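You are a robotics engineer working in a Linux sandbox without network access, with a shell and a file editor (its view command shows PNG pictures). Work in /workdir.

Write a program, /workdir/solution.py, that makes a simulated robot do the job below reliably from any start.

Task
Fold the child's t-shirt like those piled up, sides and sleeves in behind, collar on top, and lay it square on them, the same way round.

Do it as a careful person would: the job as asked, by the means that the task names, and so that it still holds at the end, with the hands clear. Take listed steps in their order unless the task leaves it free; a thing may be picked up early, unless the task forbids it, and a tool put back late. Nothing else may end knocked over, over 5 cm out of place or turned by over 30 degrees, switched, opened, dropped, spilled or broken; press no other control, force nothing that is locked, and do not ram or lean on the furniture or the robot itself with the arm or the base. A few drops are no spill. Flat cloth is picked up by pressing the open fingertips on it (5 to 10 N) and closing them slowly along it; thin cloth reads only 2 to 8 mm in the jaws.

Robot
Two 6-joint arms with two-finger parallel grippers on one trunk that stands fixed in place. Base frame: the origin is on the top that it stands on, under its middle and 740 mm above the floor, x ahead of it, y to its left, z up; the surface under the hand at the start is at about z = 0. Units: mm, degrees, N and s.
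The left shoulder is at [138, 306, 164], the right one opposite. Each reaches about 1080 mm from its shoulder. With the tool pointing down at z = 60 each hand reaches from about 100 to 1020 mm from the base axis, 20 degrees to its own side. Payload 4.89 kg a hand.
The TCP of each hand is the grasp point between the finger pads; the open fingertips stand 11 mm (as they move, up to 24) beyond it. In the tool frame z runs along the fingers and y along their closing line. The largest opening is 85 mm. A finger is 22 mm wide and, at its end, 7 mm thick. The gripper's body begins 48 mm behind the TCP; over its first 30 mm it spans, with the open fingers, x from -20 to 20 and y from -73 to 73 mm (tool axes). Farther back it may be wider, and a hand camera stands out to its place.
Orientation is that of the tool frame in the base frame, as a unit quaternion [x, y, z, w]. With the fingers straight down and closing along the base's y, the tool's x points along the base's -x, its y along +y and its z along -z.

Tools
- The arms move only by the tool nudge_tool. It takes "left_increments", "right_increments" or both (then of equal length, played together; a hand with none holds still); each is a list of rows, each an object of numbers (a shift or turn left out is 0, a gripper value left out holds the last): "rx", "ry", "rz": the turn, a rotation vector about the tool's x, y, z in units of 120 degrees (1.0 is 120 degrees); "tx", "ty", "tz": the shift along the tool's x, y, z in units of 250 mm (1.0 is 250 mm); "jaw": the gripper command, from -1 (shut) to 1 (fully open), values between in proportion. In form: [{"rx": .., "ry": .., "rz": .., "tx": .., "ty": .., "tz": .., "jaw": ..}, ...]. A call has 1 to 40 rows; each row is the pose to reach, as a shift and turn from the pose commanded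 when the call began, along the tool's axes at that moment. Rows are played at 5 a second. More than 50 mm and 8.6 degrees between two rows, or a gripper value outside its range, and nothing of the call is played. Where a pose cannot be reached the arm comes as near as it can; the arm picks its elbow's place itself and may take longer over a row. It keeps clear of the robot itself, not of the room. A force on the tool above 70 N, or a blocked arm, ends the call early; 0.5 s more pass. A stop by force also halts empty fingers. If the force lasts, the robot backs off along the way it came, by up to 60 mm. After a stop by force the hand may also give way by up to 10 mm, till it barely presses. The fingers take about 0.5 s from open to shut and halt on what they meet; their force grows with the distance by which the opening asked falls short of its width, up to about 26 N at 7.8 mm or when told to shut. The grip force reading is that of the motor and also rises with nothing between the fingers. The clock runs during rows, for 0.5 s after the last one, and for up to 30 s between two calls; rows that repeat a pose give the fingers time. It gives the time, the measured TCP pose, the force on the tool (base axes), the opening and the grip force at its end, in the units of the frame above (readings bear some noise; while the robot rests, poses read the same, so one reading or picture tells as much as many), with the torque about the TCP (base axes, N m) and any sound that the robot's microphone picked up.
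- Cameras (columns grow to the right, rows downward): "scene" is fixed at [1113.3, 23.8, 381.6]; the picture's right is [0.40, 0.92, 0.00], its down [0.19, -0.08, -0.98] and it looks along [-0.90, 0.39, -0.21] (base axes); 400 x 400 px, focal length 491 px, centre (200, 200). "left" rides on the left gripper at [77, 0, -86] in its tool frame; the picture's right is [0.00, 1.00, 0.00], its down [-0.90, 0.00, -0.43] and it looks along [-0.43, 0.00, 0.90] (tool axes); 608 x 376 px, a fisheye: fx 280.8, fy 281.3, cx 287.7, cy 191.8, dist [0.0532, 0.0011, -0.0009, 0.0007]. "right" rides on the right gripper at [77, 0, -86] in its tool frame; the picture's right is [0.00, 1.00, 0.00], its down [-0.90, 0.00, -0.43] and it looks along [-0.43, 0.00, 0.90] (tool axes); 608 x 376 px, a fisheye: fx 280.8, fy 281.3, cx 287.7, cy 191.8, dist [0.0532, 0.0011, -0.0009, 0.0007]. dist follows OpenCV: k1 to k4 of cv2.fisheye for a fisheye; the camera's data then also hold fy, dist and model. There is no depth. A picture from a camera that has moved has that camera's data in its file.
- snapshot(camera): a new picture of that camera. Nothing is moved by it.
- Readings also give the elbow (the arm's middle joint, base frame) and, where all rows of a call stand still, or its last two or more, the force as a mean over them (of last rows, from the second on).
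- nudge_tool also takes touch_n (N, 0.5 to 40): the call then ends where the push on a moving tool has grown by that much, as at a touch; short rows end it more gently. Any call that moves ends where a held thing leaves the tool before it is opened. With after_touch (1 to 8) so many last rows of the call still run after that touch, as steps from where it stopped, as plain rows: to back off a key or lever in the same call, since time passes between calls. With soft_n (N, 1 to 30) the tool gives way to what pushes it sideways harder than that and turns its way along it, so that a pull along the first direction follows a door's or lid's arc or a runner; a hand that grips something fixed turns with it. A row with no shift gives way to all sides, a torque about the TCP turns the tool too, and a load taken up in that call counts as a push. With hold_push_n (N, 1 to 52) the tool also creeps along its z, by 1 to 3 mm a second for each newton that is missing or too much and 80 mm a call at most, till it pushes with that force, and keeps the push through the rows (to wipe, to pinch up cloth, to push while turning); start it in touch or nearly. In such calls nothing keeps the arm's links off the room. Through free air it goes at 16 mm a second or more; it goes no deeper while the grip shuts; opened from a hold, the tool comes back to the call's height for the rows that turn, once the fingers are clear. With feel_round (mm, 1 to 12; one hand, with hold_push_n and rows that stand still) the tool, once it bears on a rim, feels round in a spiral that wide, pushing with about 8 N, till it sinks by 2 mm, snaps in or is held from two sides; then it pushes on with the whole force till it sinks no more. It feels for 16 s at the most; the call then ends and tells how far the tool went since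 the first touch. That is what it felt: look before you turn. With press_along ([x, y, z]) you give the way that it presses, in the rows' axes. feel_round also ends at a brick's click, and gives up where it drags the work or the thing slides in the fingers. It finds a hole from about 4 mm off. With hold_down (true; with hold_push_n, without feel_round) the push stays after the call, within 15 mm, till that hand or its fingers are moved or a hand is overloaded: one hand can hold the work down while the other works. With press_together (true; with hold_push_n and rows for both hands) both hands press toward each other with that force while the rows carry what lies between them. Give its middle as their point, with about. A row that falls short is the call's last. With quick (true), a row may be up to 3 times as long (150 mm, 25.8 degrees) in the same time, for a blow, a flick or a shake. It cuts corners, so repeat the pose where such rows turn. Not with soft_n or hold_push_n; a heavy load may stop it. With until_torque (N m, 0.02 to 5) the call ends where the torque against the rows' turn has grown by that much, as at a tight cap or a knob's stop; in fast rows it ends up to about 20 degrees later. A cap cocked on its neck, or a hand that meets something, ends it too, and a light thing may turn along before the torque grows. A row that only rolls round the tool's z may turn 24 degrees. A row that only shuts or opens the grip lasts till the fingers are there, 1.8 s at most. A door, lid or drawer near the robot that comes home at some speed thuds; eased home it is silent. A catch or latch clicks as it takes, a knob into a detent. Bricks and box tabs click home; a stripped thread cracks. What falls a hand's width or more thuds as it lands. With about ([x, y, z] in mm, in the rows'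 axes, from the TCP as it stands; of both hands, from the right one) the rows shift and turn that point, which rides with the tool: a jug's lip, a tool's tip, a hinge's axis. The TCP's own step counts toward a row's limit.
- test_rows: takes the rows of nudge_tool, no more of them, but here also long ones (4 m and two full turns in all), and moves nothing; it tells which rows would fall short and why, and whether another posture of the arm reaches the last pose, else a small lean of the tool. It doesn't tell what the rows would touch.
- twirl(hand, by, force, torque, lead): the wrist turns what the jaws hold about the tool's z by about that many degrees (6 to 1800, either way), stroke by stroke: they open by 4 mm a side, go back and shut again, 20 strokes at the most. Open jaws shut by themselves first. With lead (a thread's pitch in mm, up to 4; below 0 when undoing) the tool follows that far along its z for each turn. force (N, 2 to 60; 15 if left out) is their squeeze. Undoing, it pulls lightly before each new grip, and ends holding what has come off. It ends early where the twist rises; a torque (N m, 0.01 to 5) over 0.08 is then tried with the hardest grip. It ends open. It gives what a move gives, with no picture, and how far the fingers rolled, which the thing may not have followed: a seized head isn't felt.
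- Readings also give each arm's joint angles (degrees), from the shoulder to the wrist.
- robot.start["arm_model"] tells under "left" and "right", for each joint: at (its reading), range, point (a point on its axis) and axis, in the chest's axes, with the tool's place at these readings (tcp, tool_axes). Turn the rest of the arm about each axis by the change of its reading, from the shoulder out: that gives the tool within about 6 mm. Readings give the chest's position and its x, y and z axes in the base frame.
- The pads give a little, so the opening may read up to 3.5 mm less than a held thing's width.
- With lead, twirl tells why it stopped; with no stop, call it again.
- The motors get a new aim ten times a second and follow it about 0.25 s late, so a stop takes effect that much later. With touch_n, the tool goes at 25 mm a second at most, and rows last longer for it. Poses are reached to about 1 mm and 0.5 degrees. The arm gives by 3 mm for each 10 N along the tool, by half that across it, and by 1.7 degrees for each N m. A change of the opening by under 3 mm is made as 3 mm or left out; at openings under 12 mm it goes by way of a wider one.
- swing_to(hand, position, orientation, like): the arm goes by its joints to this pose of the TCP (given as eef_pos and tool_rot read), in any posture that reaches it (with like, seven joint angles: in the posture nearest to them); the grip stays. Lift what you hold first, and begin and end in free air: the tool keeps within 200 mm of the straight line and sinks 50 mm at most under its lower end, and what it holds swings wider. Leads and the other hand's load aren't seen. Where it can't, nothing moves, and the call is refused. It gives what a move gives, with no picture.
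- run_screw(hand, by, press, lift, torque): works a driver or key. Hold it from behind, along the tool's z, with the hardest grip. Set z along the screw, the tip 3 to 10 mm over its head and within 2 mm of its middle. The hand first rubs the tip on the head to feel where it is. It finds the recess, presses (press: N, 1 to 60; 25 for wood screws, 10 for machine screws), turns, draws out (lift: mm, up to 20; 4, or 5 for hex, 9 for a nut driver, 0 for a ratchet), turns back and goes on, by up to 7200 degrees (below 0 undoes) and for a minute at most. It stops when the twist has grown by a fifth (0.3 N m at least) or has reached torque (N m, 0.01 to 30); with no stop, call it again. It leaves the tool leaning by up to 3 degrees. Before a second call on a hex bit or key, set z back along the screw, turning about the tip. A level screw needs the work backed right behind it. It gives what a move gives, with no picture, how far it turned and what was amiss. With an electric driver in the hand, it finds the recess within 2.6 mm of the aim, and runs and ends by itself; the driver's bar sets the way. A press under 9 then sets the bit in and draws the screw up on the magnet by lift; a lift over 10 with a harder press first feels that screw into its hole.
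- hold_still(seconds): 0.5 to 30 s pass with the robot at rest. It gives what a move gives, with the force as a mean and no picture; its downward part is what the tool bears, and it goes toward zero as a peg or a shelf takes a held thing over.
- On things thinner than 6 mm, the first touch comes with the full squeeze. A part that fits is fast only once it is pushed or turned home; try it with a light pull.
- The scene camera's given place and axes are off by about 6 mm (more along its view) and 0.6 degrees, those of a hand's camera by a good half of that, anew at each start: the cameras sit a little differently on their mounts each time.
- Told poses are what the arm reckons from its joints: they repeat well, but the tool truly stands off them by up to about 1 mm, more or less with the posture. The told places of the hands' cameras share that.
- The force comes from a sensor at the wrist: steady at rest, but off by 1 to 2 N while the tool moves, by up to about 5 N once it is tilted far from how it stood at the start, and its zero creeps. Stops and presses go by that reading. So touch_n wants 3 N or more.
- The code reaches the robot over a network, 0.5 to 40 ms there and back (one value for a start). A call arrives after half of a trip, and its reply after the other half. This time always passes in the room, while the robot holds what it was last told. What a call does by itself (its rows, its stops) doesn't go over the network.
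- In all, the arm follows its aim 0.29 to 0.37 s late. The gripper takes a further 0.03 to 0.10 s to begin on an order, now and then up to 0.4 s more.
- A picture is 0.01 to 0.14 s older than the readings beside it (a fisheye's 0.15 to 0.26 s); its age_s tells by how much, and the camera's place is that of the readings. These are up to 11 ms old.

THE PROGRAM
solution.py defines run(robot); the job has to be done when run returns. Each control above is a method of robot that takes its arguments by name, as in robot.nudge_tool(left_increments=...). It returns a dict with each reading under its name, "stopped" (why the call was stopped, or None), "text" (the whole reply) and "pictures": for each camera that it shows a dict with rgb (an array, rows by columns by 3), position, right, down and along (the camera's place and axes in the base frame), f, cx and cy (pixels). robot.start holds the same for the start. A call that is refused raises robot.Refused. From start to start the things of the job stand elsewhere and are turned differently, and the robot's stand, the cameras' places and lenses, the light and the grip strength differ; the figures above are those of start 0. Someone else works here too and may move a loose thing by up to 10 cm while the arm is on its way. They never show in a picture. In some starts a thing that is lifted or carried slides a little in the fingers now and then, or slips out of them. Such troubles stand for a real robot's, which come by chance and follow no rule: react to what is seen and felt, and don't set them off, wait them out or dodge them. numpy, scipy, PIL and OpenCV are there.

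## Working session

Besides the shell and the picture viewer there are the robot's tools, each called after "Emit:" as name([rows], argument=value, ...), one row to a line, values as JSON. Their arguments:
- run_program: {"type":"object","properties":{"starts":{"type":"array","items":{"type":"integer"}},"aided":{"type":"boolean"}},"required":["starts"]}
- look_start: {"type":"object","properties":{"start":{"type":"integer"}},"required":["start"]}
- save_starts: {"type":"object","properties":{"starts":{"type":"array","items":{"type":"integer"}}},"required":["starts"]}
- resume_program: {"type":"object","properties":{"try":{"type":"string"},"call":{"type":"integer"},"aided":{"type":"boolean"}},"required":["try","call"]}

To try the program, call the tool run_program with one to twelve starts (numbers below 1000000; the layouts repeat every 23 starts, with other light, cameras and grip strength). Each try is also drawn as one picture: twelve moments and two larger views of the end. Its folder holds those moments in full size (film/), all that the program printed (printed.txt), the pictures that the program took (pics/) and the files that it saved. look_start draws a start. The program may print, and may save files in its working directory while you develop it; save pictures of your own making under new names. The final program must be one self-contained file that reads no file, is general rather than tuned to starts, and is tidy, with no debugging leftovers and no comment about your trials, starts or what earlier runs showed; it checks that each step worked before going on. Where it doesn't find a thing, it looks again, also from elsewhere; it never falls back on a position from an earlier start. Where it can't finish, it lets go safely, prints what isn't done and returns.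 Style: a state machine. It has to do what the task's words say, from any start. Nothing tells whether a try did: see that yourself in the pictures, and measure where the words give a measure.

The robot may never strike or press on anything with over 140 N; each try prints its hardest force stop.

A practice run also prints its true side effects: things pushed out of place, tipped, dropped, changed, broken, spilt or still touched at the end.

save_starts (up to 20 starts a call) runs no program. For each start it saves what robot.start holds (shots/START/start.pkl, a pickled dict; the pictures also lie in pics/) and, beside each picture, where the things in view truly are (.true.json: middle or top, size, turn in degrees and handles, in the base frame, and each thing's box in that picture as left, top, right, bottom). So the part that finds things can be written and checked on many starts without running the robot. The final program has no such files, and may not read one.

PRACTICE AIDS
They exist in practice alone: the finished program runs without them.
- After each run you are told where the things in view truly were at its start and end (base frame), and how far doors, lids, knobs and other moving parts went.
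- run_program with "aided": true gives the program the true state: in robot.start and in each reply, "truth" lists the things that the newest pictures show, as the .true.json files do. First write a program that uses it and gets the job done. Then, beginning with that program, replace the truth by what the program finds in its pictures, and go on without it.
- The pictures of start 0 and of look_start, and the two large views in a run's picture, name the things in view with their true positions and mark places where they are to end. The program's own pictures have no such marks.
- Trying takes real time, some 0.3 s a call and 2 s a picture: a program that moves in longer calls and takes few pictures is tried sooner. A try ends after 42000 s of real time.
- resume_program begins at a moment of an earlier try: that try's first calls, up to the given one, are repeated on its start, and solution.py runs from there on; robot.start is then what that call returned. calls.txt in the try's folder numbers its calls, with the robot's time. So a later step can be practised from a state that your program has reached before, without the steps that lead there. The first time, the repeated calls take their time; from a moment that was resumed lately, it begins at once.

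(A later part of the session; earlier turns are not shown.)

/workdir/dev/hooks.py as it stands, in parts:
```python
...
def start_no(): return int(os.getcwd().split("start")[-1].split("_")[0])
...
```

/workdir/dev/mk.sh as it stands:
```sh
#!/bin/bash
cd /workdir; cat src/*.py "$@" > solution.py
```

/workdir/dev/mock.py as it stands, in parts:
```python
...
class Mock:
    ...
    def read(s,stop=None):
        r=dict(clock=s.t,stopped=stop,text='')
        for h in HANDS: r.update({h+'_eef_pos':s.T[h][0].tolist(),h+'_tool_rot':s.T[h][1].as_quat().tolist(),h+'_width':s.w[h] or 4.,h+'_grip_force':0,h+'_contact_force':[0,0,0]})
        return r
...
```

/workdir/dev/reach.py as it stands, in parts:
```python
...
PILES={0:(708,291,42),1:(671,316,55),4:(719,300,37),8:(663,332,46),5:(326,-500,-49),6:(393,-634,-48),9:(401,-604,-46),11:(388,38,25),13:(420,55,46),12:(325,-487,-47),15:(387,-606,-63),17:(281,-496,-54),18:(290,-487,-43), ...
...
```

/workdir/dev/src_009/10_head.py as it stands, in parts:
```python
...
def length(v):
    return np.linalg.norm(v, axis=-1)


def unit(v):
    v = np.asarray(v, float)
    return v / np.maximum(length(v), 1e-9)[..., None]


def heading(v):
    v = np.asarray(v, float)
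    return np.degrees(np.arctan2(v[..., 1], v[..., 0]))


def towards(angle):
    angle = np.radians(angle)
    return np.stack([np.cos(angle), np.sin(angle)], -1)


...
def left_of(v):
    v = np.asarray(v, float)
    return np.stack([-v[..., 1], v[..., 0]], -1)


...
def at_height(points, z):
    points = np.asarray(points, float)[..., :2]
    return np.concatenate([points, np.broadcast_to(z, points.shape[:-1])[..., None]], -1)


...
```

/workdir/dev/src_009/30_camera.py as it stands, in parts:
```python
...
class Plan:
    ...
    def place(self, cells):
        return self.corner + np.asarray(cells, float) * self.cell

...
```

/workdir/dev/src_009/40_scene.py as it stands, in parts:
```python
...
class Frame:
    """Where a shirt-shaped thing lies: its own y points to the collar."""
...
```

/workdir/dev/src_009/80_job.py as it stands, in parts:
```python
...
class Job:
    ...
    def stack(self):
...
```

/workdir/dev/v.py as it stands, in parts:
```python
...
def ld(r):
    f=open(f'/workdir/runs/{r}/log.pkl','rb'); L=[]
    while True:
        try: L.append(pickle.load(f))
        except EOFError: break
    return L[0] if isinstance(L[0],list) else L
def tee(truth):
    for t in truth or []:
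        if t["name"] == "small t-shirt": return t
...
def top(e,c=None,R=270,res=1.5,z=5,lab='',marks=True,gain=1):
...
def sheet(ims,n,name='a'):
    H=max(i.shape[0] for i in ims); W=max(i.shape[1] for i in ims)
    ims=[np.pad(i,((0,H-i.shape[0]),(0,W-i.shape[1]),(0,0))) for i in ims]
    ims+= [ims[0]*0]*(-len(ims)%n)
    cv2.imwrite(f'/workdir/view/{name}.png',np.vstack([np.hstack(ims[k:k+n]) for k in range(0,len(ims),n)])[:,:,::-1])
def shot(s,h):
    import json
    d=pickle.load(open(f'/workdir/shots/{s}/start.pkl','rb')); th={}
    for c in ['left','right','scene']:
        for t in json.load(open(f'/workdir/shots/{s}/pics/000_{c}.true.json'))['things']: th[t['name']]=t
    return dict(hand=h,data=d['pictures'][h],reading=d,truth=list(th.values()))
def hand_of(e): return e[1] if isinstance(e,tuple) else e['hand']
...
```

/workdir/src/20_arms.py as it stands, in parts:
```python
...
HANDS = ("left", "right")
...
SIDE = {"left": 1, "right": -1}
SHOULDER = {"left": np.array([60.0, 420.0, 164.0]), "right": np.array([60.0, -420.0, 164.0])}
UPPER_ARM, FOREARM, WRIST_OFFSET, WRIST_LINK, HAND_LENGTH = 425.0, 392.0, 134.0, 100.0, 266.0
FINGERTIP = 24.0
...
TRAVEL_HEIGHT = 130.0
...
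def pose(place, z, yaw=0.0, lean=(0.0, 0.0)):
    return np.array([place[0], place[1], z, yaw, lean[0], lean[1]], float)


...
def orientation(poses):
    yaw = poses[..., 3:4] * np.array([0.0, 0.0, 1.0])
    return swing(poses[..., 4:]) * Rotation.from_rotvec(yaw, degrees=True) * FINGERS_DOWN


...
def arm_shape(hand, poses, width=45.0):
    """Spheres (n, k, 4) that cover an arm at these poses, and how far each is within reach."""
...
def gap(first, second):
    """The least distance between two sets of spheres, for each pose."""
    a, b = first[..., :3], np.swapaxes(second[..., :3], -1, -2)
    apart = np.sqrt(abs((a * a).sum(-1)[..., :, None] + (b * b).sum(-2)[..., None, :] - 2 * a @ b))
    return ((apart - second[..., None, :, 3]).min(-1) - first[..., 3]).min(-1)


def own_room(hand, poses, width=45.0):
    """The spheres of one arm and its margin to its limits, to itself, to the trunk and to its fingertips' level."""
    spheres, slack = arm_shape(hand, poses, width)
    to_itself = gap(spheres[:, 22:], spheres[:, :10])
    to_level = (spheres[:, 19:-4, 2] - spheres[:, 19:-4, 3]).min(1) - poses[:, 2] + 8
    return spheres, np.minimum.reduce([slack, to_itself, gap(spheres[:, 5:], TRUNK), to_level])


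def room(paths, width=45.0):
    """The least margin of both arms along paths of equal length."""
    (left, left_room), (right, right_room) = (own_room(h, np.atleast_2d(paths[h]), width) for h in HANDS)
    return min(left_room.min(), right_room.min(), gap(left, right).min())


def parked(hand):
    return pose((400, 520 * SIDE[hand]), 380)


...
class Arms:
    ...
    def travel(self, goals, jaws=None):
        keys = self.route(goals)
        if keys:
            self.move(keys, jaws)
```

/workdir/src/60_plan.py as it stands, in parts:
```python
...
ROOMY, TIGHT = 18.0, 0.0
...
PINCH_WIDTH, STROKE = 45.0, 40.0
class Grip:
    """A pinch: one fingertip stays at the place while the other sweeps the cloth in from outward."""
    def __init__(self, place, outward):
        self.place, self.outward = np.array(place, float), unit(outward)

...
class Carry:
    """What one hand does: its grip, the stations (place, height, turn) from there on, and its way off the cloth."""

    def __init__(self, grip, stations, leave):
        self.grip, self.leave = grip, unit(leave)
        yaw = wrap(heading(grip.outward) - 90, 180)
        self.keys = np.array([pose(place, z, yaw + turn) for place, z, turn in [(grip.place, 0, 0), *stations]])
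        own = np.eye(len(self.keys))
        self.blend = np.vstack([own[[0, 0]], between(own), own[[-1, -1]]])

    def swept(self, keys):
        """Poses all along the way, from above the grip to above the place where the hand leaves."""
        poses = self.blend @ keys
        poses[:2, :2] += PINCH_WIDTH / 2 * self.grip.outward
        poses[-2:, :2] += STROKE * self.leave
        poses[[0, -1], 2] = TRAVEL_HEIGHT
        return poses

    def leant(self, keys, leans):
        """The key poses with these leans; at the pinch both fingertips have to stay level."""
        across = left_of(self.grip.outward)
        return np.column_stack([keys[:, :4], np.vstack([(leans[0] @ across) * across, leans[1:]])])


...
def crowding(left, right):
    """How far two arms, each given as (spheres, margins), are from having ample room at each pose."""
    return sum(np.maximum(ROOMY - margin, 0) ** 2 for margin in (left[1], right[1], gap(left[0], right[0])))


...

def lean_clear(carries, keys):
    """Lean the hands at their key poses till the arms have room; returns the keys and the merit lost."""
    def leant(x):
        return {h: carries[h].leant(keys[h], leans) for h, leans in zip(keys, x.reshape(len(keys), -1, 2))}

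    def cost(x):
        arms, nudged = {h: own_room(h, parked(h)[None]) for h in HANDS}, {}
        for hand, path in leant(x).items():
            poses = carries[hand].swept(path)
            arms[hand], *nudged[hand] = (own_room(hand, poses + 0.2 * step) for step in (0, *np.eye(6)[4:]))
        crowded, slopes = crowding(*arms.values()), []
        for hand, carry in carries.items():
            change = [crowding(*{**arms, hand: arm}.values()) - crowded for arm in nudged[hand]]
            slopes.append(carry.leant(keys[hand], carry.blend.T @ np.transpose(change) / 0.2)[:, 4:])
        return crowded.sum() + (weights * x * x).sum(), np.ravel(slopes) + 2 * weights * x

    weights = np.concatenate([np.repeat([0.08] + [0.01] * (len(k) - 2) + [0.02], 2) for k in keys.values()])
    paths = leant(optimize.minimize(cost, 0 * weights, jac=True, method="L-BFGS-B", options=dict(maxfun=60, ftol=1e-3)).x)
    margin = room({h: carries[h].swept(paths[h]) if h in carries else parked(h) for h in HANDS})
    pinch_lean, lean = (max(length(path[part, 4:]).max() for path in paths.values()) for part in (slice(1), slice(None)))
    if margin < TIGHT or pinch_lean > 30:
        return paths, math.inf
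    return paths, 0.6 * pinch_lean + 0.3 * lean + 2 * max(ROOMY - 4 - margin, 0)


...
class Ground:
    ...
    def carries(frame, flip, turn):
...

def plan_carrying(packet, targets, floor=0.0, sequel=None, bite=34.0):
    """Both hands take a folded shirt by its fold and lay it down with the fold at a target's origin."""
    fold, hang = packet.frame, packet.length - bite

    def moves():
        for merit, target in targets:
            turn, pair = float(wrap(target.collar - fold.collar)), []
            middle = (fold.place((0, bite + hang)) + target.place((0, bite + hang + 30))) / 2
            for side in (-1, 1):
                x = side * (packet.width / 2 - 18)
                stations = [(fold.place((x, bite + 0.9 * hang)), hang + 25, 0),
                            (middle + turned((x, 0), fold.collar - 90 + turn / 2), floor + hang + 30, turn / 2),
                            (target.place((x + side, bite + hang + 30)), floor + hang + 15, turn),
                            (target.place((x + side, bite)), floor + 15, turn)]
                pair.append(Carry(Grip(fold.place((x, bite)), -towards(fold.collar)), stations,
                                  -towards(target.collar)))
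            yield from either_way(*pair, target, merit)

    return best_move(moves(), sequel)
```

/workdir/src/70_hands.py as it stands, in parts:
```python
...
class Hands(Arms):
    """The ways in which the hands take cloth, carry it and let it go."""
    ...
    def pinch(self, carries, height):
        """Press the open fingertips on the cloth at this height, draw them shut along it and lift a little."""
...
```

View /workdir/view/a.png

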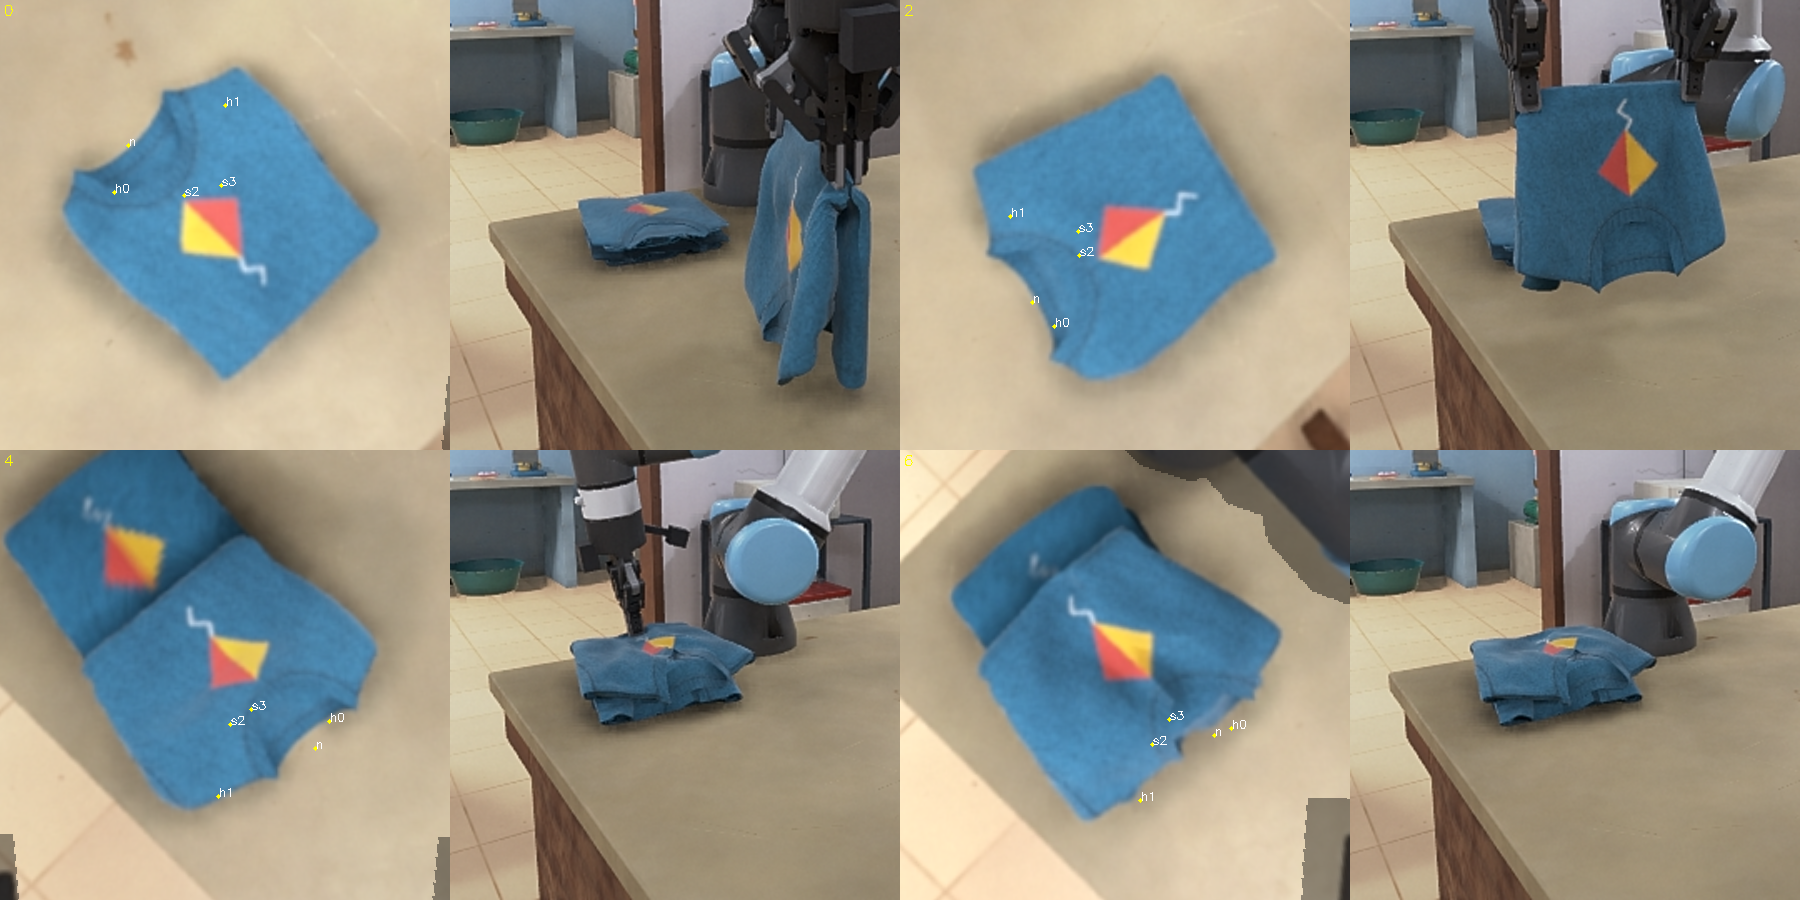

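```bash
cd /workdir; cat > dev/x2.py <<'E'
def run(robot):
    H = Hands(robot); rng = np.random.default_rng(start_no())
    yl, yr = [(-53, 127), (127, 127), (-53, -53), (-53, 127)][start_no() % 4]
    if yl == 127: yl = -233
    H.travel({"left": pose((470, -260), 260, yl), "right": pose((570, -400), 260, yr)}, dict.fromkeys(HANDS, 20.))
    out = []
    for k in range(120):
        F = Frame((rng.uniform(250, 400), rng.uniform(-640, -470)), rng.uniform(25, 60))
        ends = {"left": pose(F.place((-68, -150)), 56, yl, rng.uniform(15, 65) * towards(rng.uniform(10, 100))),
                "right": pose(F.place((68, -150)), 56, yr, rng.uniform(0, 60) * towards(rng.uniform(-40, 50)))}
        call, rows = {}, {}
        for h in HANDS:
            rows[h] = np.linspace(H.aim[h], ends[h], 41)
            turns = orientation(rows[h]); tcp = rows[h][:, :3] - turns.apply([0, 0, FINGERTIP])
            steps = np.hstack([turns[0].inv().apply(tcp[1:] - tcp[0]) / 250, (turns[0].inv() * turns[1:]).as_rotvec(degrees=True) / 120])
            call[h + "_increments"] = [dict(zip(("tx", "ty", "tz", "rx", "ry", "rz"), s.tolist())) for s in steps]
        r = robot.test_rows(**call)
        out.append((rows, r["text"]))
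    pickle.dump(out, open("tests.pkl", "wb")); print(list(r.keys()), r["text"][:600])
E
dev/mk.sh dev/hooks.py dev/x2.py
```

```text
(no output)
```

Emit:
run_program(starts=[17,18,19], aided=true)

```text
start 17: the program ran to its end; ended at 10 s after 121 calls; force stops 0; side effects: none; picture: runs/012_start17/film.png
truly, at the start (base frame, mm): small t-shirt middle [515.0, -282.0, 32.0], its own corners (two of the hem, then the upper outer ends) [[448.0, -358.0, 6.0], [530.0, -322.0, 2.0], [614.0, -306.0, 3.0], [436.0, -220.0, 1.0]], the middle of its top edge [581.0, -199.0, 9.0], 23% lying open; folded t-shirt middle [285.0, -494.0, 30.0], turned -53.0 degrees; folded t-shirt middle [281.0, -496.0, 10.0], turned -54.0 degrees
truly, at the end (base frame, mm): small t-shirt middle [515.0, -282.0, 32.0], its own corners (two of the hem, then the upper outer ends) [[448.0, -358.0, 6.0], [530.0, -322.0, 2.0], [614.0, -306.0, 3.0], [436.0, -220.0, 1.0]], the middle of its top edge [581.0, -199.0, 9.0], 23% lying open; folded t-shirt middle [285.0, -494.0, 30.0], turned -53.0 degrees; folded t-shirt middle [281.0, -496.0, 10.0], turned -54.0 degrees
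['stopped', 'text', 'left hand would fall short', 'right hand would fall short', 'truth', 'pictures'] left hand would fall short: row 17, 18, 19, 20, 21, 22, 23, 24, 25, 26, 27, 28, 29, 30, 31, 32, 33, 34, 35, 36, 37, 38, 39, 40 (row 17: the arm would meet the other arm; short by 14.0 mm and 1.0 degrees; no clear posture reaches the last pose from here)
right hand would fall short: row 29, 30, 31, 32, 33, 34, 35, 36, 37, 38, 39, 40 (row 29: joint 6 at its end (1 is at the shoulder); short by 5.0 mm and 0.0 degrees; another posture of the arm reaches the last pose)

start 18: the program ran to its end; ended at 3 s after 121 calls; force stops 0; side effects: none; picture: runs/012_start18/film.png
truly, at the start (base frame, mm): small t-shirt middle [535.0, -257.0, 32.0], its own corners (two of the hem, then the upper outer ends) [[457.0, -321.0, 6.0], [544.0, -299.0, 2.0], [629.0, -296.0, 3.0], [467.0, -183.0, 1.0]], the middle of its top edge [613.0, -185.0, 9.0], 23% lying open; folded t-shirt middle [294.0, -487.0, 30.0], turned -42.0 degrees; folded t-shirt middle [290.0, -487.0, 10.0], turned -43.0 degrees
truly, at the end (base frame, mm): small t-shirt middle [535.0, -257.0, 32.0], its own corners (two of the hem, then the upper outer ends) [[457.0, -321.0, 6.0], [544.0, -299.0, 2.0], [629.0, -296.0, 3.0], [467.0, -183.0, 1.0]], the middle of its top edge [613.0, -185.0, 9.0], 23% lying open; folded t-shirt middle [294.0, -487.0, 30.0], turned -42.0 degrees; folded t-shirt middle [290.0, -487.0, 10.0], turned -43.0 degrees
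['stopped', 'text', 'left hand would fall short', 'right hand would fall short', 'truth', 'pictures'] left hand would fall short: row 21, 22, 39, 40 (row 21: the arm would meet the other arm; short by 11.0 mm and 1.0 degrees; no clear posture reaches the last pose from here)
right hand would fall short: row 21, 22 (row 21: the arm would meet the other arm; short by 7.0 mm and 0.0 degrees; another posture of the arm reaches the last pose)

start 19: the program ran to its end; ended at 8 s after 121 calls; force stops 0; side effects: none; picture: runs/012_start19/film.png
truly, at the start (base frame, mm): small t-shirt middle [528.0, -250.0, 32.0], its own corners (two of the hem, then the upper outer ends) [[479.0, -338.0, 6.0], [551.0, -286.0, 2.0], [630.0, -252.0, 3.0], [437.0, -206.0, 1.0]], the middle of its top edge [575.0, -155.0, 9.0], 23% lying open; folded t-shirt middle [312.0, -486.0, 30.0], turned -34.0 degrees; folded t-shirt middle [306.0, -485.0, 10.0], turned -36.0 degrees
truly, at the end (base frame, mm): small t-shirt middle [528.0, -250.0, 32.0], its own corners (two of the hem, then the upper outer ends) [[479.0, -338.0, 6.0], [551.0, -286.0, 2.0], [630.0, -252.0, 3.0], [437.0, -206.0, 1.0]], the middle of its top edge [575.0, -155.0, 9.0], 23% lying open; folded t-shirt middle [312.0, -486.0, 30.0], turned -34.0 degrees; folded t-shirt middle [306.0, -485.0, 10.0], turned -36.0 degrees
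['stopped', 'text', 'left hand would fall short', 'right hand would fall short', 'truth', 'pictures'] left hand would fall short: row 22 (row 22: the arm would meet the other arm; short by 7.0 mm and 1.0 degrees; no clear posture reaches the last pose from here)
right hand would fall short: row 22, 32, 33, 34, 35, 36, 37, 38, 39, 40 (row 22: the arm would meet the other arm; short by 7.0 mm and 1.0 degrees; no clear posture reaches the last pose from here; it does with the tool turned by [5.0, -10.0, -10.0] degrees about the base axes)
```

```bash
cd /workdir/dev; cat > t10.py <<'E'
from v import *
import re,collections
N=[3,2,7,7,3,3,5,2,3,2,2]; NM=['base','root','upper','fore','w1','w2','body','cam','knuck','fing','tip']
name=[f'{n}{i}' for n,c in zip(NM,N) for i in range(c)]
res=collections.defaultdict(list)
for s in (17,18,19):
    for rows,text in pickle.load(open(f'../runs/012_start{s}/tests.pkl','rb')):
        ms=re.findall(r'(left|right) hand would fall short: row [\d, ]+\(row (\d+): ([^;]*); short by ([\d.]+)',text)
        if not ms: res['none'].append(0); continue
        h,r,why,sh=min(ms,key=lambda m:int(m[1])); r=int(r); sh=float(sh)
        step=length(rows[h][1,:3]-rows[h][0,:3]); 
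        at=r-min(sh/step,1.0)
        P={k:np.array([np.interp(at,range(41),c) for c in rows[k].T])[None] for k in HANDS}
        (L,sl),(R,sr)=(arm_shape(k,P[k],20) for k in HANDS)
        if 'other arm' in why:
            D=length(L[0,:,None,:3]-R[0,None,:,:3])-L[0,:,None,3]-R[0,None,:,3]; i,j=np.unravel_index(D.argmin(),D.shape)
            res['arm '+name[i]+' '+name[j]].append(round(D.min()))
        else: res[h+' '+why].append((round(own_room(h,P[h],20)[1][0]),round((sl if h=='left' else sr)[0])))
for k,v in sorted(res.items()): print(k,len(v),sorted(v)[::max(1,len(v)//14)])
E
python t10.py
```

```text
arm body2 upper1 1 [22]
arm body4 cam0 1 [3]
arm cam0 root1 32 [-5, -3, -3, -1, -1, 1, 2, 2, 3, 4, 6, 7, 7, 9, 9, 13]
arm cam0 upper1 4 [2, 12, 16, 16]
arm w12 root1 1 [4]
arm w12 upper2 5 [-20, -5, -2, 3, 7]
arm w12 upper3 2 [-14, 5]
arm w20 root1 1 [13]
arm w20 upper1 9 [5, 6, 13, 16, 16, 18, 19, 20, 24]
arm w20 upper2 25 [-32, -29, -26, -23, -22, -16, -16, -12, -11, -9, -8, -8, -7, -5, -4, 2, 4, 5, 5, 7, 8, 8, 10, 13, 15]
arm w20 upper3 19 [-17, -14, -14, -12, -11, -11, -11, -10, -9, -9, -9, -8, -7, -7, -5, 0, 1, 3, 6]
arm w21 upper2 8 [-12, -1, 2, 3, 10, 14, 17, 20]
arm w22 w12 2 [-13, -12]
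arm w22 w20 59 [-16, -12, -11, -10, -10, -9, -8, -7, -6, -5, -3, -3, -1, 0, 9]
left joint 3 at its end (1 is at the shoulder) 101 [(-25, -25), (-19, -19), (-11, -11), (-9, -9), (-8, -8), (-8, -8), (-8, -8), (-7, -7), (-7, -7), (-7, -7), (-7, -7), (-6, -6), (0, 0), (7, 7), (14, 14)]
left joint 3, 6 at its end (1 is at the shoulder) 1 [(-32, -32)]
left the arm would meet the robot's body 1 [(8, 25)]
none 40 [0, 0, 0, 0, 0, 0, 0, 0, 0, 0, 0, 0, 0, 0, 0, 0, 0, 0, 0, 0]
right joint 6 at its end (1 is at the shoulder) 48 [(-14, -14), (-13, -13), (-13, -13), (-13, -13), (-13, -13), (-12, -12), (-12, -12), (-12, -12), (-12, -12), (-12, -12), (-12, -12), (-12, -12), (-11, -11), (-11, -11), (-11, -11), (-11, -11)]
```

```bash
cd /workdir/dev; cat > t11.py <<'E'
from v import *
import re,collections
def caps(hand,poses,width=20):
    axes = orientation(poses).as_matrix()
    x, y, z = axes[..., 0], axes[..., 1], axes[..., 2]
    tip, shoulder = poses[:, :3], SHOULDER[hand]
    wrist = tip - HAND_LENGTH * z
    radius = length(wrist[:, :2] - shoulder[:2])
    bearing = heading(wrist - shoulder) + SIDE[hand] * np.degrees(np.arcsin(WRIST_OFFSET / np.maximum(radius, WRIST_OFFSET)))
    ahead = at_height(towards(bearing), 0.0); inward = -SIDE[hand] * at_height(towards(bearing + 90), 0.0)
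    link = unit(np.cross(z, -SIDE[hand] * inward)); knee = wrist - WRIST_LINK * link
    span = knee - WRIST_OFFSET * inward - shoulder
    out, far = (span * ahead).sum(-1), length(span)
    rise = np.arctan2(span[:, 2], out) + np.arccos(np.clip((far ** 2 + UPPER_ARM ** 2 - FOREARM ** 2) / (2 * far * UPPER_ARM), -1, 1))
    elbow = shoulder + UPPER_ARM * at_height(ahead * np.cos(rise)[:, None], np.sin(rise))
    S=shoulder+0*tip
    R=dict(base=(S-[0,0,100],S+[0,0,20],60),root=(S+38*inward,S+158*inward,60),upper=(S+138*inward,S+.94*(elbow-S)+138*inward,50),elbow=(elbow+27*inward,elbow+147*inward,55),
      fore=(elbow+7*inward,S+span+7*inward,38),w1=(S+span-13*inward,S+span+127*inward,40),w2=(knee-10*link,knee+110*link,40),w3=(wrist-20*z,wrist+60*z,40),body=(wrist+60*z,tip-115*z,40),cam=(tip - 112 * z + 80 * x, tip - 125 * z + 55 * x, 28))
    return [n for n in R for _ in range(15)],np.stack([np.column_stack([a+(b-a)*t,np.full(len(tip),r)]) for a,b,r in R.values() for t in np.linspace(0,1,15)],1)
res=collections.defaultdict(list)
for s in (17,18,19):
    for rows,text in pickle.load(open(f'../runs/012_start{s}/tests.pkl','rb')):
        ms=re.findall(r'(left|right) hand would fall short: row [\d, ]+\(row (\d+): ([^;]*); short by ([\d.]+)',text)
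        r=41
        if ms: h,r,why,sh=min(ms,key=lambda m:int(m[1])); r=int(r); sh=float(sh)
        (name,L),(_,R)=(caps(k,rows[k]) for k in HANDS); G=gap(L,R)
        def pair(r):
            D=length(L[r,:,None,:3]-R[r,None,:,:3])-L[r,:,None,3]-R[r,None,:,3]; i,j=np.unravel_index(D.argmin(),D.shape); return name[i]+' '+name[j]
        if ms and 'other arm' in why: res['fail '+pair(r)].append((round(G[r]),round(G[r-1]),round(sh)))
        k=G[:r].argmin(); res['ok '+pair(k)].append(round(G[k]))
for k,v in sorted(res.items()): print(k,len(v),sorted(v)[::max(1,len(v)//14)])
E
python t11.py
```

```text
fail body cam 1 [(7, 7, 6)]
fail body upper 1 [(25, 34, 9)]
fail cam root 35 [(-11, -1, 10), (-8, 2, 14), (-7, 3, 8), (-6, 1, 10), (-4, 8, 14), (-3, 11, 6), (-2, 8, 9), (-1, 9, 10), (1, 7, 5), (1, 12, 8), (2, 6, 9), (3, 16, 4), (4, 14, 6), (6, 10, 6), (8, 11, 6), (9, 17, 14), (13, 20, 9), (14, 20, 7)]
fail cam upper 4 [(4, 16, 7), (14, 20, 11), (18, 25, 8), (21, 26, 6)]
fail w2 root 7 [(2, 10, 6), (11, 24, 11), (12, 22, 9), (15, 25, 4), (25, 35, 12), (27, 35, 6), (28, 37, 7)]
fail w2 upper 61 [(-22, -15, 9), (-12, -3, 8), (-6, 1, 7), (-5, 5, 5), (-1, 8, 3), (1, 8, 4), (2, 9, 11), (4, 14, 4), (6, 11, 10), (7, 16, 14), (9, 17, 10), (13, 19, 6), (14, 24, 11), (19, 23, 5), (23, 30, 9), (31, 32, 4)]
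fail w2 w2 60 [(-12, -8, 6), (-9, -5, 9), (-9, -4, 10), (-7, -6, 14), (-6, -3, 6), (-5, -3, 10), (-4, -3, 8), (-4, -1, 7), (-2, 0, 4), (-1, 1, 13), (0, 2, 14), (1, 4, 9), (3, 4, 9), (5, 6, 3), (10, 10, 8)]
ok body cam 33 [3, 7, 10, 15, 18, 21, 23, 24, 24, 24, 24, 24, 24, 24, 24, 24, 24]
ok body root 4 [-97, -25, 13, 17]
ok cam body 52 [-11, 11, 13, 16, 18, 21, 23, 24, 24, 24, 24, 24, 24, 24, 24, 24, 24, 24]
ok cam root 50 [-85, -53, -9, -1, 1, 3, 6, 8, 9, 11, 12, 14, 16, 16, 20, 21, 23]
ok cam upper 6 [14, 16, 16, 20, 25, 26]
ok w1 root 1 [-90]
ok w1 upper 1 [-86]
ok w2 root 17 [-96, -83, -66, -53, -35, -30, -12, -9, -9, 7, 10, 11, 15, 22, 22, 24, 28]
ok w2 upper 76 [-86, -73, -43, -18, -9, -3, 1, 4, 8, 9, 11, 12, 15, 19, 20, 26]
ok w2 w2 118 [-9, -5, -4, -3, -1, 1, 3, 4, 6, 9, 14, 21, 27, 29, 29]
ok w3 root 2 [-96, -79]
```

```bash
cd /workdir/dev; cat >> t11.py <<'E'
n=0
for s in (17,18,19):
    for rows,text in pickle.load(open(f'../runs/012_start{s}/tests.pkl','rb'))[:14]:
        (name,L),(_,R)=(caps(k,rows[k]) for k in HANDS); G=gap(L,R)
        print(G[10::2].round().astype(int).tolist(), re.sub(r'(\d+, ){3,}','..',re.sub(r'row (\d+), ',r'row \1 ',text)).replace('\n',' | ').replace('hand would fall short','').replace('the arm would','').replace('reaches the last pose','')[:230])
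E
python t11.py | tail -42
```

```text
[16, 14, 12, 10, 8, 7, 5, 4, 4, 3, 3, 3, 3, 3, 4, 5] left : row 14 ..40 (row 14: joint 3 at its end (1 is at the shoulder); short by 14.0 mm and 1.0 degrees; no clear posture  from here) | right : row 32 ..40 (row 32: joint 6 at its end (1 is at the shoulder); short by 10.0 mm and 0
[22, 22, 22, 23, 23, 23, 24, 25, 25, 26, 23, 2, -19, -36, -52, -67] left : row 31 ..40 (row 31:  meet the other arm; short by 9.0 mm and 1.0 degrees; another posture of the arm ) | right : row 28 ..40 (row 28: joint 6 at its end (1 is at the shoulder); short by 10.0 mm and 0.0 degrees; another pos
[12, 11, 9, 8, 6, 6, 5, 5, 5, 5, 6, 7, 8, 9, 11, 13] left : row 10 ..40 (row 10: joint 3 at its end (1 is at the shoulder); short by 14.0 mm and 1.0 degrees; no clear posture  from here) | right : row 26 ..40 (row 26: joint 6 at its end (1 is at the shoulder); short by 14.0 mm and 1
[50, 55, 60, 66, 72, 77, 71, 54, 37, 19, 2, -17, -39, -59, -77, -87] left : row 27 ..31 (row 27:  meet the other arm; short by 6.0 mm and 1.0 degrees; no clear posture  from here) | right : row 29 ..40 (row 29: joint 6 at its end (1 is at the shoulder); short by 9.0 mm and 0.0 degrees; another post
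[34, 36, 39, 41, 44, 47, 50, 53, 51, 31, 13, -4, -22, -39, -56, -65] left : row 32 33 (row 32:  meet the other arm; short by 7.0 mm and 1.0 degrees; another posture of the arm ) | right : row 31 ..40 (row 31: joint 6 at its end (1 is at the shoulder); short by 13.0 mm and 0.0 degrees; another postu
[31, 32, 34, 35, 37, 38, 39, 41, 42, 43, 44, 46, 34, 22, 2, -16] left : row 37 38, 39 (row 37:  meet the other arm; short by 9.0 mm and 1.0 degrees; another posture of the arm ) | right : row 38 39 (row 38:  meet the other arm; short by 12.0 mm and 1.0 degrees; another posture of the arm )
[17, 15, 14, 13, 11, 8, 5, 2, -1, -5, -10, -14, -19, -28, -50, -71] left : row 25 ..38 (row 25:  meet the other arm; short by 13.0 mm and 1.0 degrees; no clear posture  from here; it does with the tool turned by [-21.0, 22.0, 3.0] degrees about the base axes) | right : row 30 ..40 (row 30: joint 6
[27, 27, 28, 29, 29, 30, 31, 31, 32, 33, 33, 34, 35, 36, 24, 11] every row is in reach
[9, 5, 0, -4, -9, -13, -18, -22, -26, -29, -32, -34, -36, -37, -37, -37] left : row 17 ..40 (row 17: joint 3 at its end (1 is at the shoulder); short by 15.0 mm and 1.0 degrees; no clear posture  from here) | right : row 23 ..40 (row 23: joint 6 at its end (1 is at the shoulder); short by 9.0 mm and 0.
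[31, 32, 34, 36, 38, 40, 42, 44, 46, 48, 50, 44, 33, 17, -3, -21] left : row 37 38 (row 37:  meet the other arm; short by 11.0 mm and 1.0 degrees; another posture of the arm ) | right : row 31 ..40 (row 31: joint 6 at its end (1 is at the shoulder); short by 11.0 mm and 0.0 degrees; another post
[46, 51, 55, 60, 64, 69, 73, 62, 47, 31, 16, 0, -16, -37, -59, -81] left : row 30 31 (row 30:  meet the other arm; short by 13.0 mm and 1.0 degrees; no clear posture  from here; it does with the tool turned by [-11.0, 7.0, -7.0] degrees about the base axes) | right : row 30 31, 40 (row 30:  meet t
[19, 19, 19, 19, 19, 20, 20, 21, 22, 24, 19, -1, -23, -41, -58, -70] left : row 30 ..40 (row 30:  meet the other arm; short by 13.0 mm and 1.0 degrees; no clear posture  from here; it does with the tool turned by [-28.0, 2.0, 9.0] degrees about the base axes) | right : row 24 ..40 (row 24: joint 6 
[25, 26, 27, 28, 29, 31, 33, 34, 36, 38, 40, 34, 12, -5, -14, -12] left : row 34 ..40 (row 34: joint 3 at its end (1 is at the shoulder); short by 15.0 mm and 1.0 degrees; no clear posture  from here) | right : row 27 ..40 (row 27: joint 6 at its end (1 is at the shoulder); short by 15.0 mm and 1
[-12, -19, -27, -34, -42, -48, -55, -61, -65, -71, -77, -74, -69, -72, -72, -75] left : row 10 ..40 (row 10:  meet the other arm; short by 6.0 mm and 1.0 degrees; no clear posture  from here) | right : row 34 (row 34:  meet the other arm; short by 7.0 mm and 1.0 degrees; another posture of the arm )
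[20, 20, 21, 23, 26, 29, 33, 24, 4, -16, -37, -54, -69, -63, -64, -67] left : row 26 27, 28 (row 26:  meet the other arm; short by 12.0 mm and 0.0 degrees; no clear posture  from here) | right : row 27 28 (row 27:  meet the other arm; short by 12.0 mm and 1.0 degrees; another posture of the arm )
[10, 8, 7, 7, 7, 8, 10, 12, 15, 19, 11, -7, -24, -41, -56, -65] every row is in reach
[44, 49, 53, 58, 62, 67, 72, 68, 57, 48, 40, 34, 31, 31, 35, 43] left : row 28 ..40 (row 28: joint 3 at its end (1 is at the shoulder); short by 8.0 mm and 0.0 degrees; no clear posture  from here) | right : row 40 (row 40:  meet the other arm; short by 8.0 mm and 1.0 degrees; another posture o
[17, 17, 17, 17, 18, 19, 21, 23, 25, 28, 31, 25, 12, 2, -3, -3] left : row 38 39 (row 38:  meet the other arm; short by 9.0 mm and 1.0 degrees; another posture of the arm ) | right : row 37 38 (row 37:  meet the other arm; short by 10.0 mm and 0.0 degrees; another posture of the arm )
[41, 44, 48, 52, 56, 59, 63, 67, 57, 45, 37, 32, 30, 31, 22, 15] every row is in reach
[27, 28, 29, 29, 30, 31, 32, 24, 1, -20, -39, -53, -66, -74, -70, -84] left : row 26 27, 28 (row 26:  meet the other arm; short by 8.0 mm and 0.0 degrees; no clear posture  from here; it does with the tool turned by [-18.0, 22.0, -7.0] degrees about the base axes) | right : row 27 28 (row 27:  meet t
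[19, 19, 18, 18, 18, 18, 19, 19, 20, 21, 22, 23, 25, 16, 8, -7] left : row 25 ..40 (row 25: joint 3 at its end (1 is at the shoulder); short by 14.0 mm and 1.0 degrees; no clear posture  from here) | right : row 32 33 (row 32:  meet the other arm; short by 13.0 mm and 0.0 degrees; another post
[20, 18, 17, 15, 15, 14, 15, 16, 17, 14, 5, -2, -4, -2, 4, -1] left : row 21 ..40 (row 21: joint 3 at its end (1 is at the shoulder); short by 16.0 mm and 1.0 degrees; no clear posture  from here) | right : row 30 31 (row 30:  meet the other arm; short by 14.0 mm and 1.0 degrees; another post
[38, 40, 43, 46, 49, 52, 55, 58, 61, 64, 67, 62, 61, 46, 33, 24] every row is in reach
[29, 30, 31, 32, 33, 34, 35, 36, 37, 38, 39, 40, 25, 7, -6, -11] left : row 34 35, 36 (row 34:  meet the other arm; short by 12.0 mm and 1.0 degrees; another posture of the arm ) | right : row 35 36 (row 35:  meet the other arm; short by 11.0 mm and 1.0 degrees; another posture of the arm )
[31, 32, 33, 35, 36, 38, 39, 40, 42, 36, 24, 8, -7, -22, -36, -51] every row is in reach
[20, 21, 21, 22, 23, 24, 25, 27, 29, 10, -12, -34, -55, -73, -74, -66] every row is in reach
[14, 10, 6, 2, -2, -5, -7, -8, -9, -21, -25, -26, -35, -39, -53, -67] left : row 16 ..40 (row 16:  meet the other arm; short by 8.0 mm and 0.0 degrees; no clear posture  from here) | right : row 25 26 (row 25:  meet the other arm; short by 15.0 mm and 0.0 degrees; another posture of the arm )
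[39, 42, 45, 48, 51, 43, 17, -10, -34, -56, -68, -68, -66, -71, -83, -81] left : row 24 25 (row 24:  meet the other arm; short by 13.0 mm and 1.0 degrees; no clear posture  from here; it does with the tool turned by [4.0, 20.0, -22.0] degrees about the base axes) | right : row 24 25 (row 24:  meet the o
[0, -4, -9, -12, -15, -17, -18, -19, -18, -16, -14, -10, -6, -17, -25, -34] left : row 11 ..40 (row 11:  meet the other arm; short by 4.0 mm and 0.0 degrees; no clear posture  from here; it does with the tool turned by [-18.0, 24.0, 0.0] degrees about the base axes) | right : row 40 (row 40:  meet the oth
[41, 43, 46, 48, 51, 54, 57, 60, 63, 67, 71, 68, 54, 45, 43, 50] left : row 33 ..40 (row 33: joint 3 at its end (1 is at the shoulder); short by 12.0 mm and 1.0 degrees; no clear posture  from here) | right : row 35 ..40 (row 35: joint 6 at its end (1 is at the shoulder); short by 14.0 mm and 1
[78, 89, 102, 106, 88, 71, 54, 39, 26, 16, 9, -4, -16, -28, -39, -51] left : row 27 28, 29 (row 27:  meet the other arm; short by 6.0 mm and 0.0 degrees; another posture of the arm ) | right : row 28 29 (row 28:  meet the other arm; short by 11.0 mm and 1.0 degrees; another posture of the arm )
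[36, 37, 38, 38, 38, 38, 36, 13, -8, -26, -41, -51, -52, -45, -59, -79] left : row 26 27 (row 26:  meet the other arm; short by 14.0 mm and 2.0 degrees; no clear posture  from here) | right : row 26 ..40 (row 26:  meet the other arm; short by 11.0 mm and 1.0 degrees; another posture of the arm )
[11, 10, 10, 12, 14, 17, 21, 25, 30, 30, 18, 8, 3, -2, -3, 1] left : row 26 ..40 (row 26: joint 3 at its end (1 is at the shoulder); short by 13.0 mm and 1.0 degrees; no clear posture  from here) | right : row 32 33 (row 32:  meet the other arm; short by 6.0 mm and 1.0 degrees; another postu
[44, 47, 50, 53, 55, 58, 61, 64, 68, 62, 58, 56, 53, 37, 27, 24] left : row 36 ..40 (row 36: joint 3 at its end (1 is at the shoulder); short by 14.0 mm and 1.0 degrees; no clear posture  from here) | right : row 30 ..40 (row 30: joint 6 at its end (1 is at the shoulder); short by 13.0 mm and 0
[16, 13, 10, 6, 3, 0, -3, -5, -7, -9, -9, -10, -16, -24, -27, -26] left : row 20 ..40 (row 20:  meet the other arm; short by 14.0 mm and 0.0 degrees; no clear posture  from here) | right : row 26 ..40 (row 26: joint 6 at its end (1 is at the shoulder); short by 13.0 mm and 0.0 degrees; another po
[41, 45, 49, 53, 58, 63, 69, 71, 59, 49, 40, 33, 28, 25, 25, 29] left : row 22 ..40 (row 22: joint 3 at its end (1 is at the shoulder); short by 8.0 mm and 0.0 degrees; no clear posture  from here) | right : row 31 ..40 (row 31: joint 6 at its end (1 is at the shoulder); short by 10.0 mm and 1.
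[-15, -24, -33, -42, -52, -62, -71, -72, -66, -64, -68, -74, -78, -71, -62, -53] left : row 9 ..40 (row 9:  meet the other arm; short by 11.0 mm and 0.0 degrees; no clear posture  from here) | right : row 33 ..40 (row 33: joint 6 at its end (1 is at the shoulder); short by 7.0 mm and 0.0 degrees; another postu
[31, 32, 32, 32, 33, 34, 35, 36, 27, 10, -4, -18, -26, -31, -30, -22] left : row 30 ..40 (row 30: joint 3 at its end (1 is at the shoulder); short by 14.0 mm and 1.0 degrees; no clear posture  from here) | right : row 24 ..40 (row 24: joint 6 at its end (1 is at the shoulder); short by 8.0 mm and 0.
[42, 46, 50, 54, 58, 63, 68, 58, 44, 32, 20, 11, 4, 1, -1, 0] left : row 30 ..40 (row 30:  meet the other arm; short by 9.0 mm and 1.0 degrees; no clear posture  from here) | right : row 30 ..40 (row 30:  meet the other arm; short by 12.0 mm and 0.0 degrees; another posture of the arm )
[60, 66, 73, 80, 87, 93, 91, 75, 59, 46, 35, 27, 24, 25, 18, 7] every row is in reach
[15, 20, 26, 34, 43, 50, 32, 14, -1, -16, -25, -30, -28, -18, -14, -26] left : row 25 ..40 (row 25:  meet the other arm; short by 5.0 mm and 0.0 degrees; no clear posture  from here) | right : row 26 27 (row 26:  meet the other arm; short by 12.0 mm and 1.0 degrees; another posture of the arm )
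[-12, -19, -25, -31, -35, -38, -38, -36, -32, -27, -27, -27, -26, -32, -41, -48] left : row 9 ..35 (row 9:  meet the other arm; short by 13.0 mm and 0.0 degrees; no clear posture  from here) | right : row 34 35 (row 34:  meet the other arm; short by 5.0 mm and 0.0 degrees; another posture of the arm )
```

```bash
cd /workdir; python - <<'E'
p='src/60_plan.py'; s=open(p).read()
s=s.replace('''    def __init__(self, grip, stations, leave):
        self.grip, self.leave = grip, unit(leave)''','''    def __init__(self, grip, stations, leave, stroke=STROKE):
        self.grip, self.leave, self.stroke = grip, unit(leave), stroke''')
s=s.replace("poses[-2:, :2] += STROKE * self.leave","poses[-2:, :2] += self.stroke * self.leave")
s=s.replace("poses[[0, -1], 2] = TRAVEL_HEIGHT","poses[[0, -1], 2] += TRAVEL_HEIGHT, 50")
s=s.replace('''    def leant(self, keys, leans):
        """The key poses with these leans; at the pinch both fingertips have to stay level."""
        across = left_of(self.grip.outward)
        return np.column_stack([keys[:, :4], np.vstack([(leans[0] @ across) * across, leans[1:]])])
''','''    def allowed(self, changes):
        """Changes of yaw and lean at the key poses, less what would spoil the pinch."""
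        across = at_height(left_of(self.grip.outward), 0.0)[[2, 0, 1]]
        return np.vstack([(changes[0] @ across) * across, changes[1:]])
''')
a=s.index('def lean_clear'); b=s.index('    margin = room({h: carries[h].swept')
s=s[:a]+'''def lean_clear(carries, keys):
    """Lean and turn the hands at their key poses till the arms have room; returns the keys and the merit lost."""
    def leant(x):
        return {h: keys[h] + np.pad(carries[h].allowed(changes), ((0, 0), (3, 0)))
                for h, changes in zip(keys, x.reshape(len(keys), -1, 3))}

    def cost(x):
        arms, nudged = {h: own_room(h, parked(h)[None]) for h in HANDS}, {}
        for hand, path in leant(x).items():
            poses = carries[hand].swept(path)
            arms[hand], *nudged[hand] = (own_room(hand, poses + 0.2 * step) for step in (0, *np.eye(6)[3:]))
        crowded, slopes = crowding(*arms.values()), []
        for hand, carry in carries.items():
            change = [crowding(*{**arms, hand: arm}.values()) - crowded for arm in nudged[hand]]
            slopes.append(carry.allowed(carry.blend.T @ np.transpose(change) / 0.2))
        return crowded.sum() + (weights * x * x).sum(), np.ravel(slopes) + 2 * weights * x

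    weights = np.ravel([np.outer([0.08] + [0.01] * (len(k) - 2) + [0.02], [5, 1, 1]) for k in keys.values()])
    paths = leant(optimize.minimize(cost, 0 * weights, jac=True, method="L-BFGS-B", options=dict(maxfun=80, ftol=3e-4)).x)
'''+s[b:]
s=s.replace("    return paths, 0.6 * pinch_lean + 0.3 * lean + 2 * max(ROOMY - 4 - margin, 0)","    twist = max(abs(paths[h] - keys[h])[:, 3].max() for h in keys)\n    return paths, 0.6 * (pinch_lean + twist) + 0.3 * lean + 2 * max(ROOMY - 4 - margin, 0)")
s=s.replace("def plan_carrying(packet, targets, floor=0.0, sequel=None, bite=34.0):","def plan_carrying(packet, targets, floor=0.0, sequel=None, bite=34.0, stroke=STROKE):")
s=s.replace('''                pair.append(Carry(Grip(fold.place((x, bite)), -towards(fold.collar)), stations,
                                  -towards(target.collar)))''','''                pair.append(Carry(Grip(fold.place((x, bite)), -towards(fold.collar)), stations,
                                  -towards(target.collar), stroke))''')
open(p,'w').write(s)
E
cd dev; cat > t9.py <<'E'
from v import *
import time
from reach import PILES
class B: width=178; length=196
for s in (5,6,9,17,18,22,20):
    x,y,t=PILES[s]
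    F=Frame((x,y),t+90); fold=Frame(F.place((0,-95)),F.collar)
    for stroke in (40,0):
      out=[]; t0=time.time()
      for c in (-45,0,45):
        B.frame=Frame(np.array((420,0))-90*towards(c),c)
        try:
            m=plan_carrying(B,[(0,fold)],41,stroke=stroke); C=m.carries
            out.append('%d:%d r%d %s'%(c,m.merit,room({h:C[h].swept(C[h].keys) for h in HANDS}),[(round(k.keys[-1,3]),round(length(k.keys[-1,4:])),round(heading(k.keys[-1,4:]))) for k in C.values()]))
        except Setback: out.append('%d:-'%c)
      print(s,x,y,t+90,stroke,*out,'%.0fs'%(time.time()-t0),flush=True)
E
timeout 560 python t9.py
```

```text
5 326 -500 41 40 -45:- 0:-20 r17 [(-55, 34, 35), (-47, 41, 14)] 45:-22 r16 [(-56, 36, 41), (-41, 43, 22)] 6s
5 326 -500 41 0 -45:-37 r7 [(-49, 19, 37), (113, 46, 33)] 0:-14 r17 [(-49, 26, 38), (-49, 33, 12)] 45:-35 r9 [(-49, 21, 38), (-49, 45, 28)] 5s
6 393 -634 42 40 -45:-67 r3 [(91, 58, 83), (119, 44, 49)] 0:-53 r1 [(-43, 56, 83), (-49, 43, 50)] 45:-51 r2 [(-43, 55, 84), (-49, 44, 49)] 4s
6 393 -634 42 0 -45:-45 r16 [(92, 51, 85), (127, 33, 31)] 0:-32 r8 [(-52, 52, 78), (-48, 13, -24)] 45:-32 r7 [(-48, 52, 77), (-48, 11, -38)] 3s
9 401 -604 44 40 -45:-47 r16 [(89, 54, 77), (123, 29, 28)] 0:-30 r10 [(-53, 49, 78), (-46, 36, 23)] 45:-24 r12 [(-50, 49, 81), (-46, 42, 34)] 4s
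9 401 -604 44 0 -45:-40 r16 [(95, 43, 80), (121, 23, -7)] 0:-17 r17 [(-46, 44, 77), (-46, 13, -24)] 45:-17 r16 [(-46, 44, 77), (-46, 14, -25)] 3s
17 281 -496 36 40 -45:- 0:- 45:-54 r7 [(-64, 46, 19), (-20, 53, 11)] 5s
17 281 -496 36 0 -45:- 0:-35 r8 [(-60, 38, 18), (-52, 47, 8)] 45:-30 r15 [(-69, 42, 18), (-35, 48, 8)] 6s
18 290 -487 47 40 -45:- 0:-35 r15 [(-14, 45, 26), (-40, 44, 8)] 45:-34 r15 [(-17, 47, 25), (-42, 45, 7)] 5s
18 290 -487 47 0 -45:- 0:-47 r4 [(-33, 25, 25), (-42, 48, 24)] 45:-20 r16 [(-38, 41, 21), (-41, 44, 4)] 5s
22 288 -503 57 40 -45:- 0:-21 r15 [(-27, 45, 36), (-31, 37, 15)] 45:-29 r15 [(-19, 46, 36), (-27, 32, 14)] 7s
22 288 -503 57 0 -45:- 0:-25 r14 [(-31, 34, 37), (-31, 45, 21)] 45:-27 r16 [(-32, 41, 34), (-30, 39, 13)] 5s
20 396 -601 40 40 -45:-43 r16 [(91, 51, 71), (119, 26, 11)] 0:-22 r15 [(-54, 47, 77), (-50, 41, 38)] 45:-27 r12 [(-58, 49, 73), (-50, 26, 21)] 4s
20 396 -601 40 0 -45:-38 r17 [(96, 40, 77), (117, 15, 5)] 0:-19 r17 [(-52, 42, 73), (-50, 12, -46)] 45:-18 r16 [(-49, 42, 73), (-50, 8, -53)] 6s
```

```bash
cd /workdir/dev; rm -f ../view/a.png; python -c "
from v import *
ims=[]
for r in ('005_start11',):
    L=ld(r)
    for e in L[:2]:
        if hand_of(e)!='scene': ims.append(top(e,(300,0),600,2.2,0,r,gain=1.2)[0])
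for s in (11,13):
  for h in HANDS: ims.append(top(shot(s,h),(300,0),600,2.2,0,s,gain=1.2)[0])
  print(tee(shot(s,'left')['truth']))
ims=ims[:6]
sheet(ims,3)
"
```

```text
{'name': 'small t-shirt', 'centre': [189.0, 210.0, 32.0], 'corners': [[217.0, 313.0, 14.0], [96.0, 267.0, 2.0], [130.0, 115.0, 11.0], [292.0, 172.0, 5.0]], 'top_z': 108.0, 'own_corners': [[270.0, 149.0, 6.0], [228.0, 228.0, 2.0], [205.0, 311.0, 3.0], [134.0, 126.0, 1.0]], 'lies_open': 0.23, 'neck': [102.0, 270.0, 9.0], 'box': [139, 242, 228, 312]}
{'name': 'small t-shirt', 'centre': [208.0, 184.0, 32.0], 'corners': [[220.0, 289.0, 13.0], [107.0, 225.0, 2.0], [164.0, 81.0, 11.0], [316.0, 162.0, 5.0]], 'top_z': 108.0, 'own_corners': [[298.0, 136.0, 6.0], [244.0, 207.0, 2.0], [208.0, 285.0, 3.0], [166.0, 92.0, 1.0]], 'lies_open': 0.23, 'neck': [112.0, 229.0, 9.0], 'box': [132, 248, 234, 329]}
```

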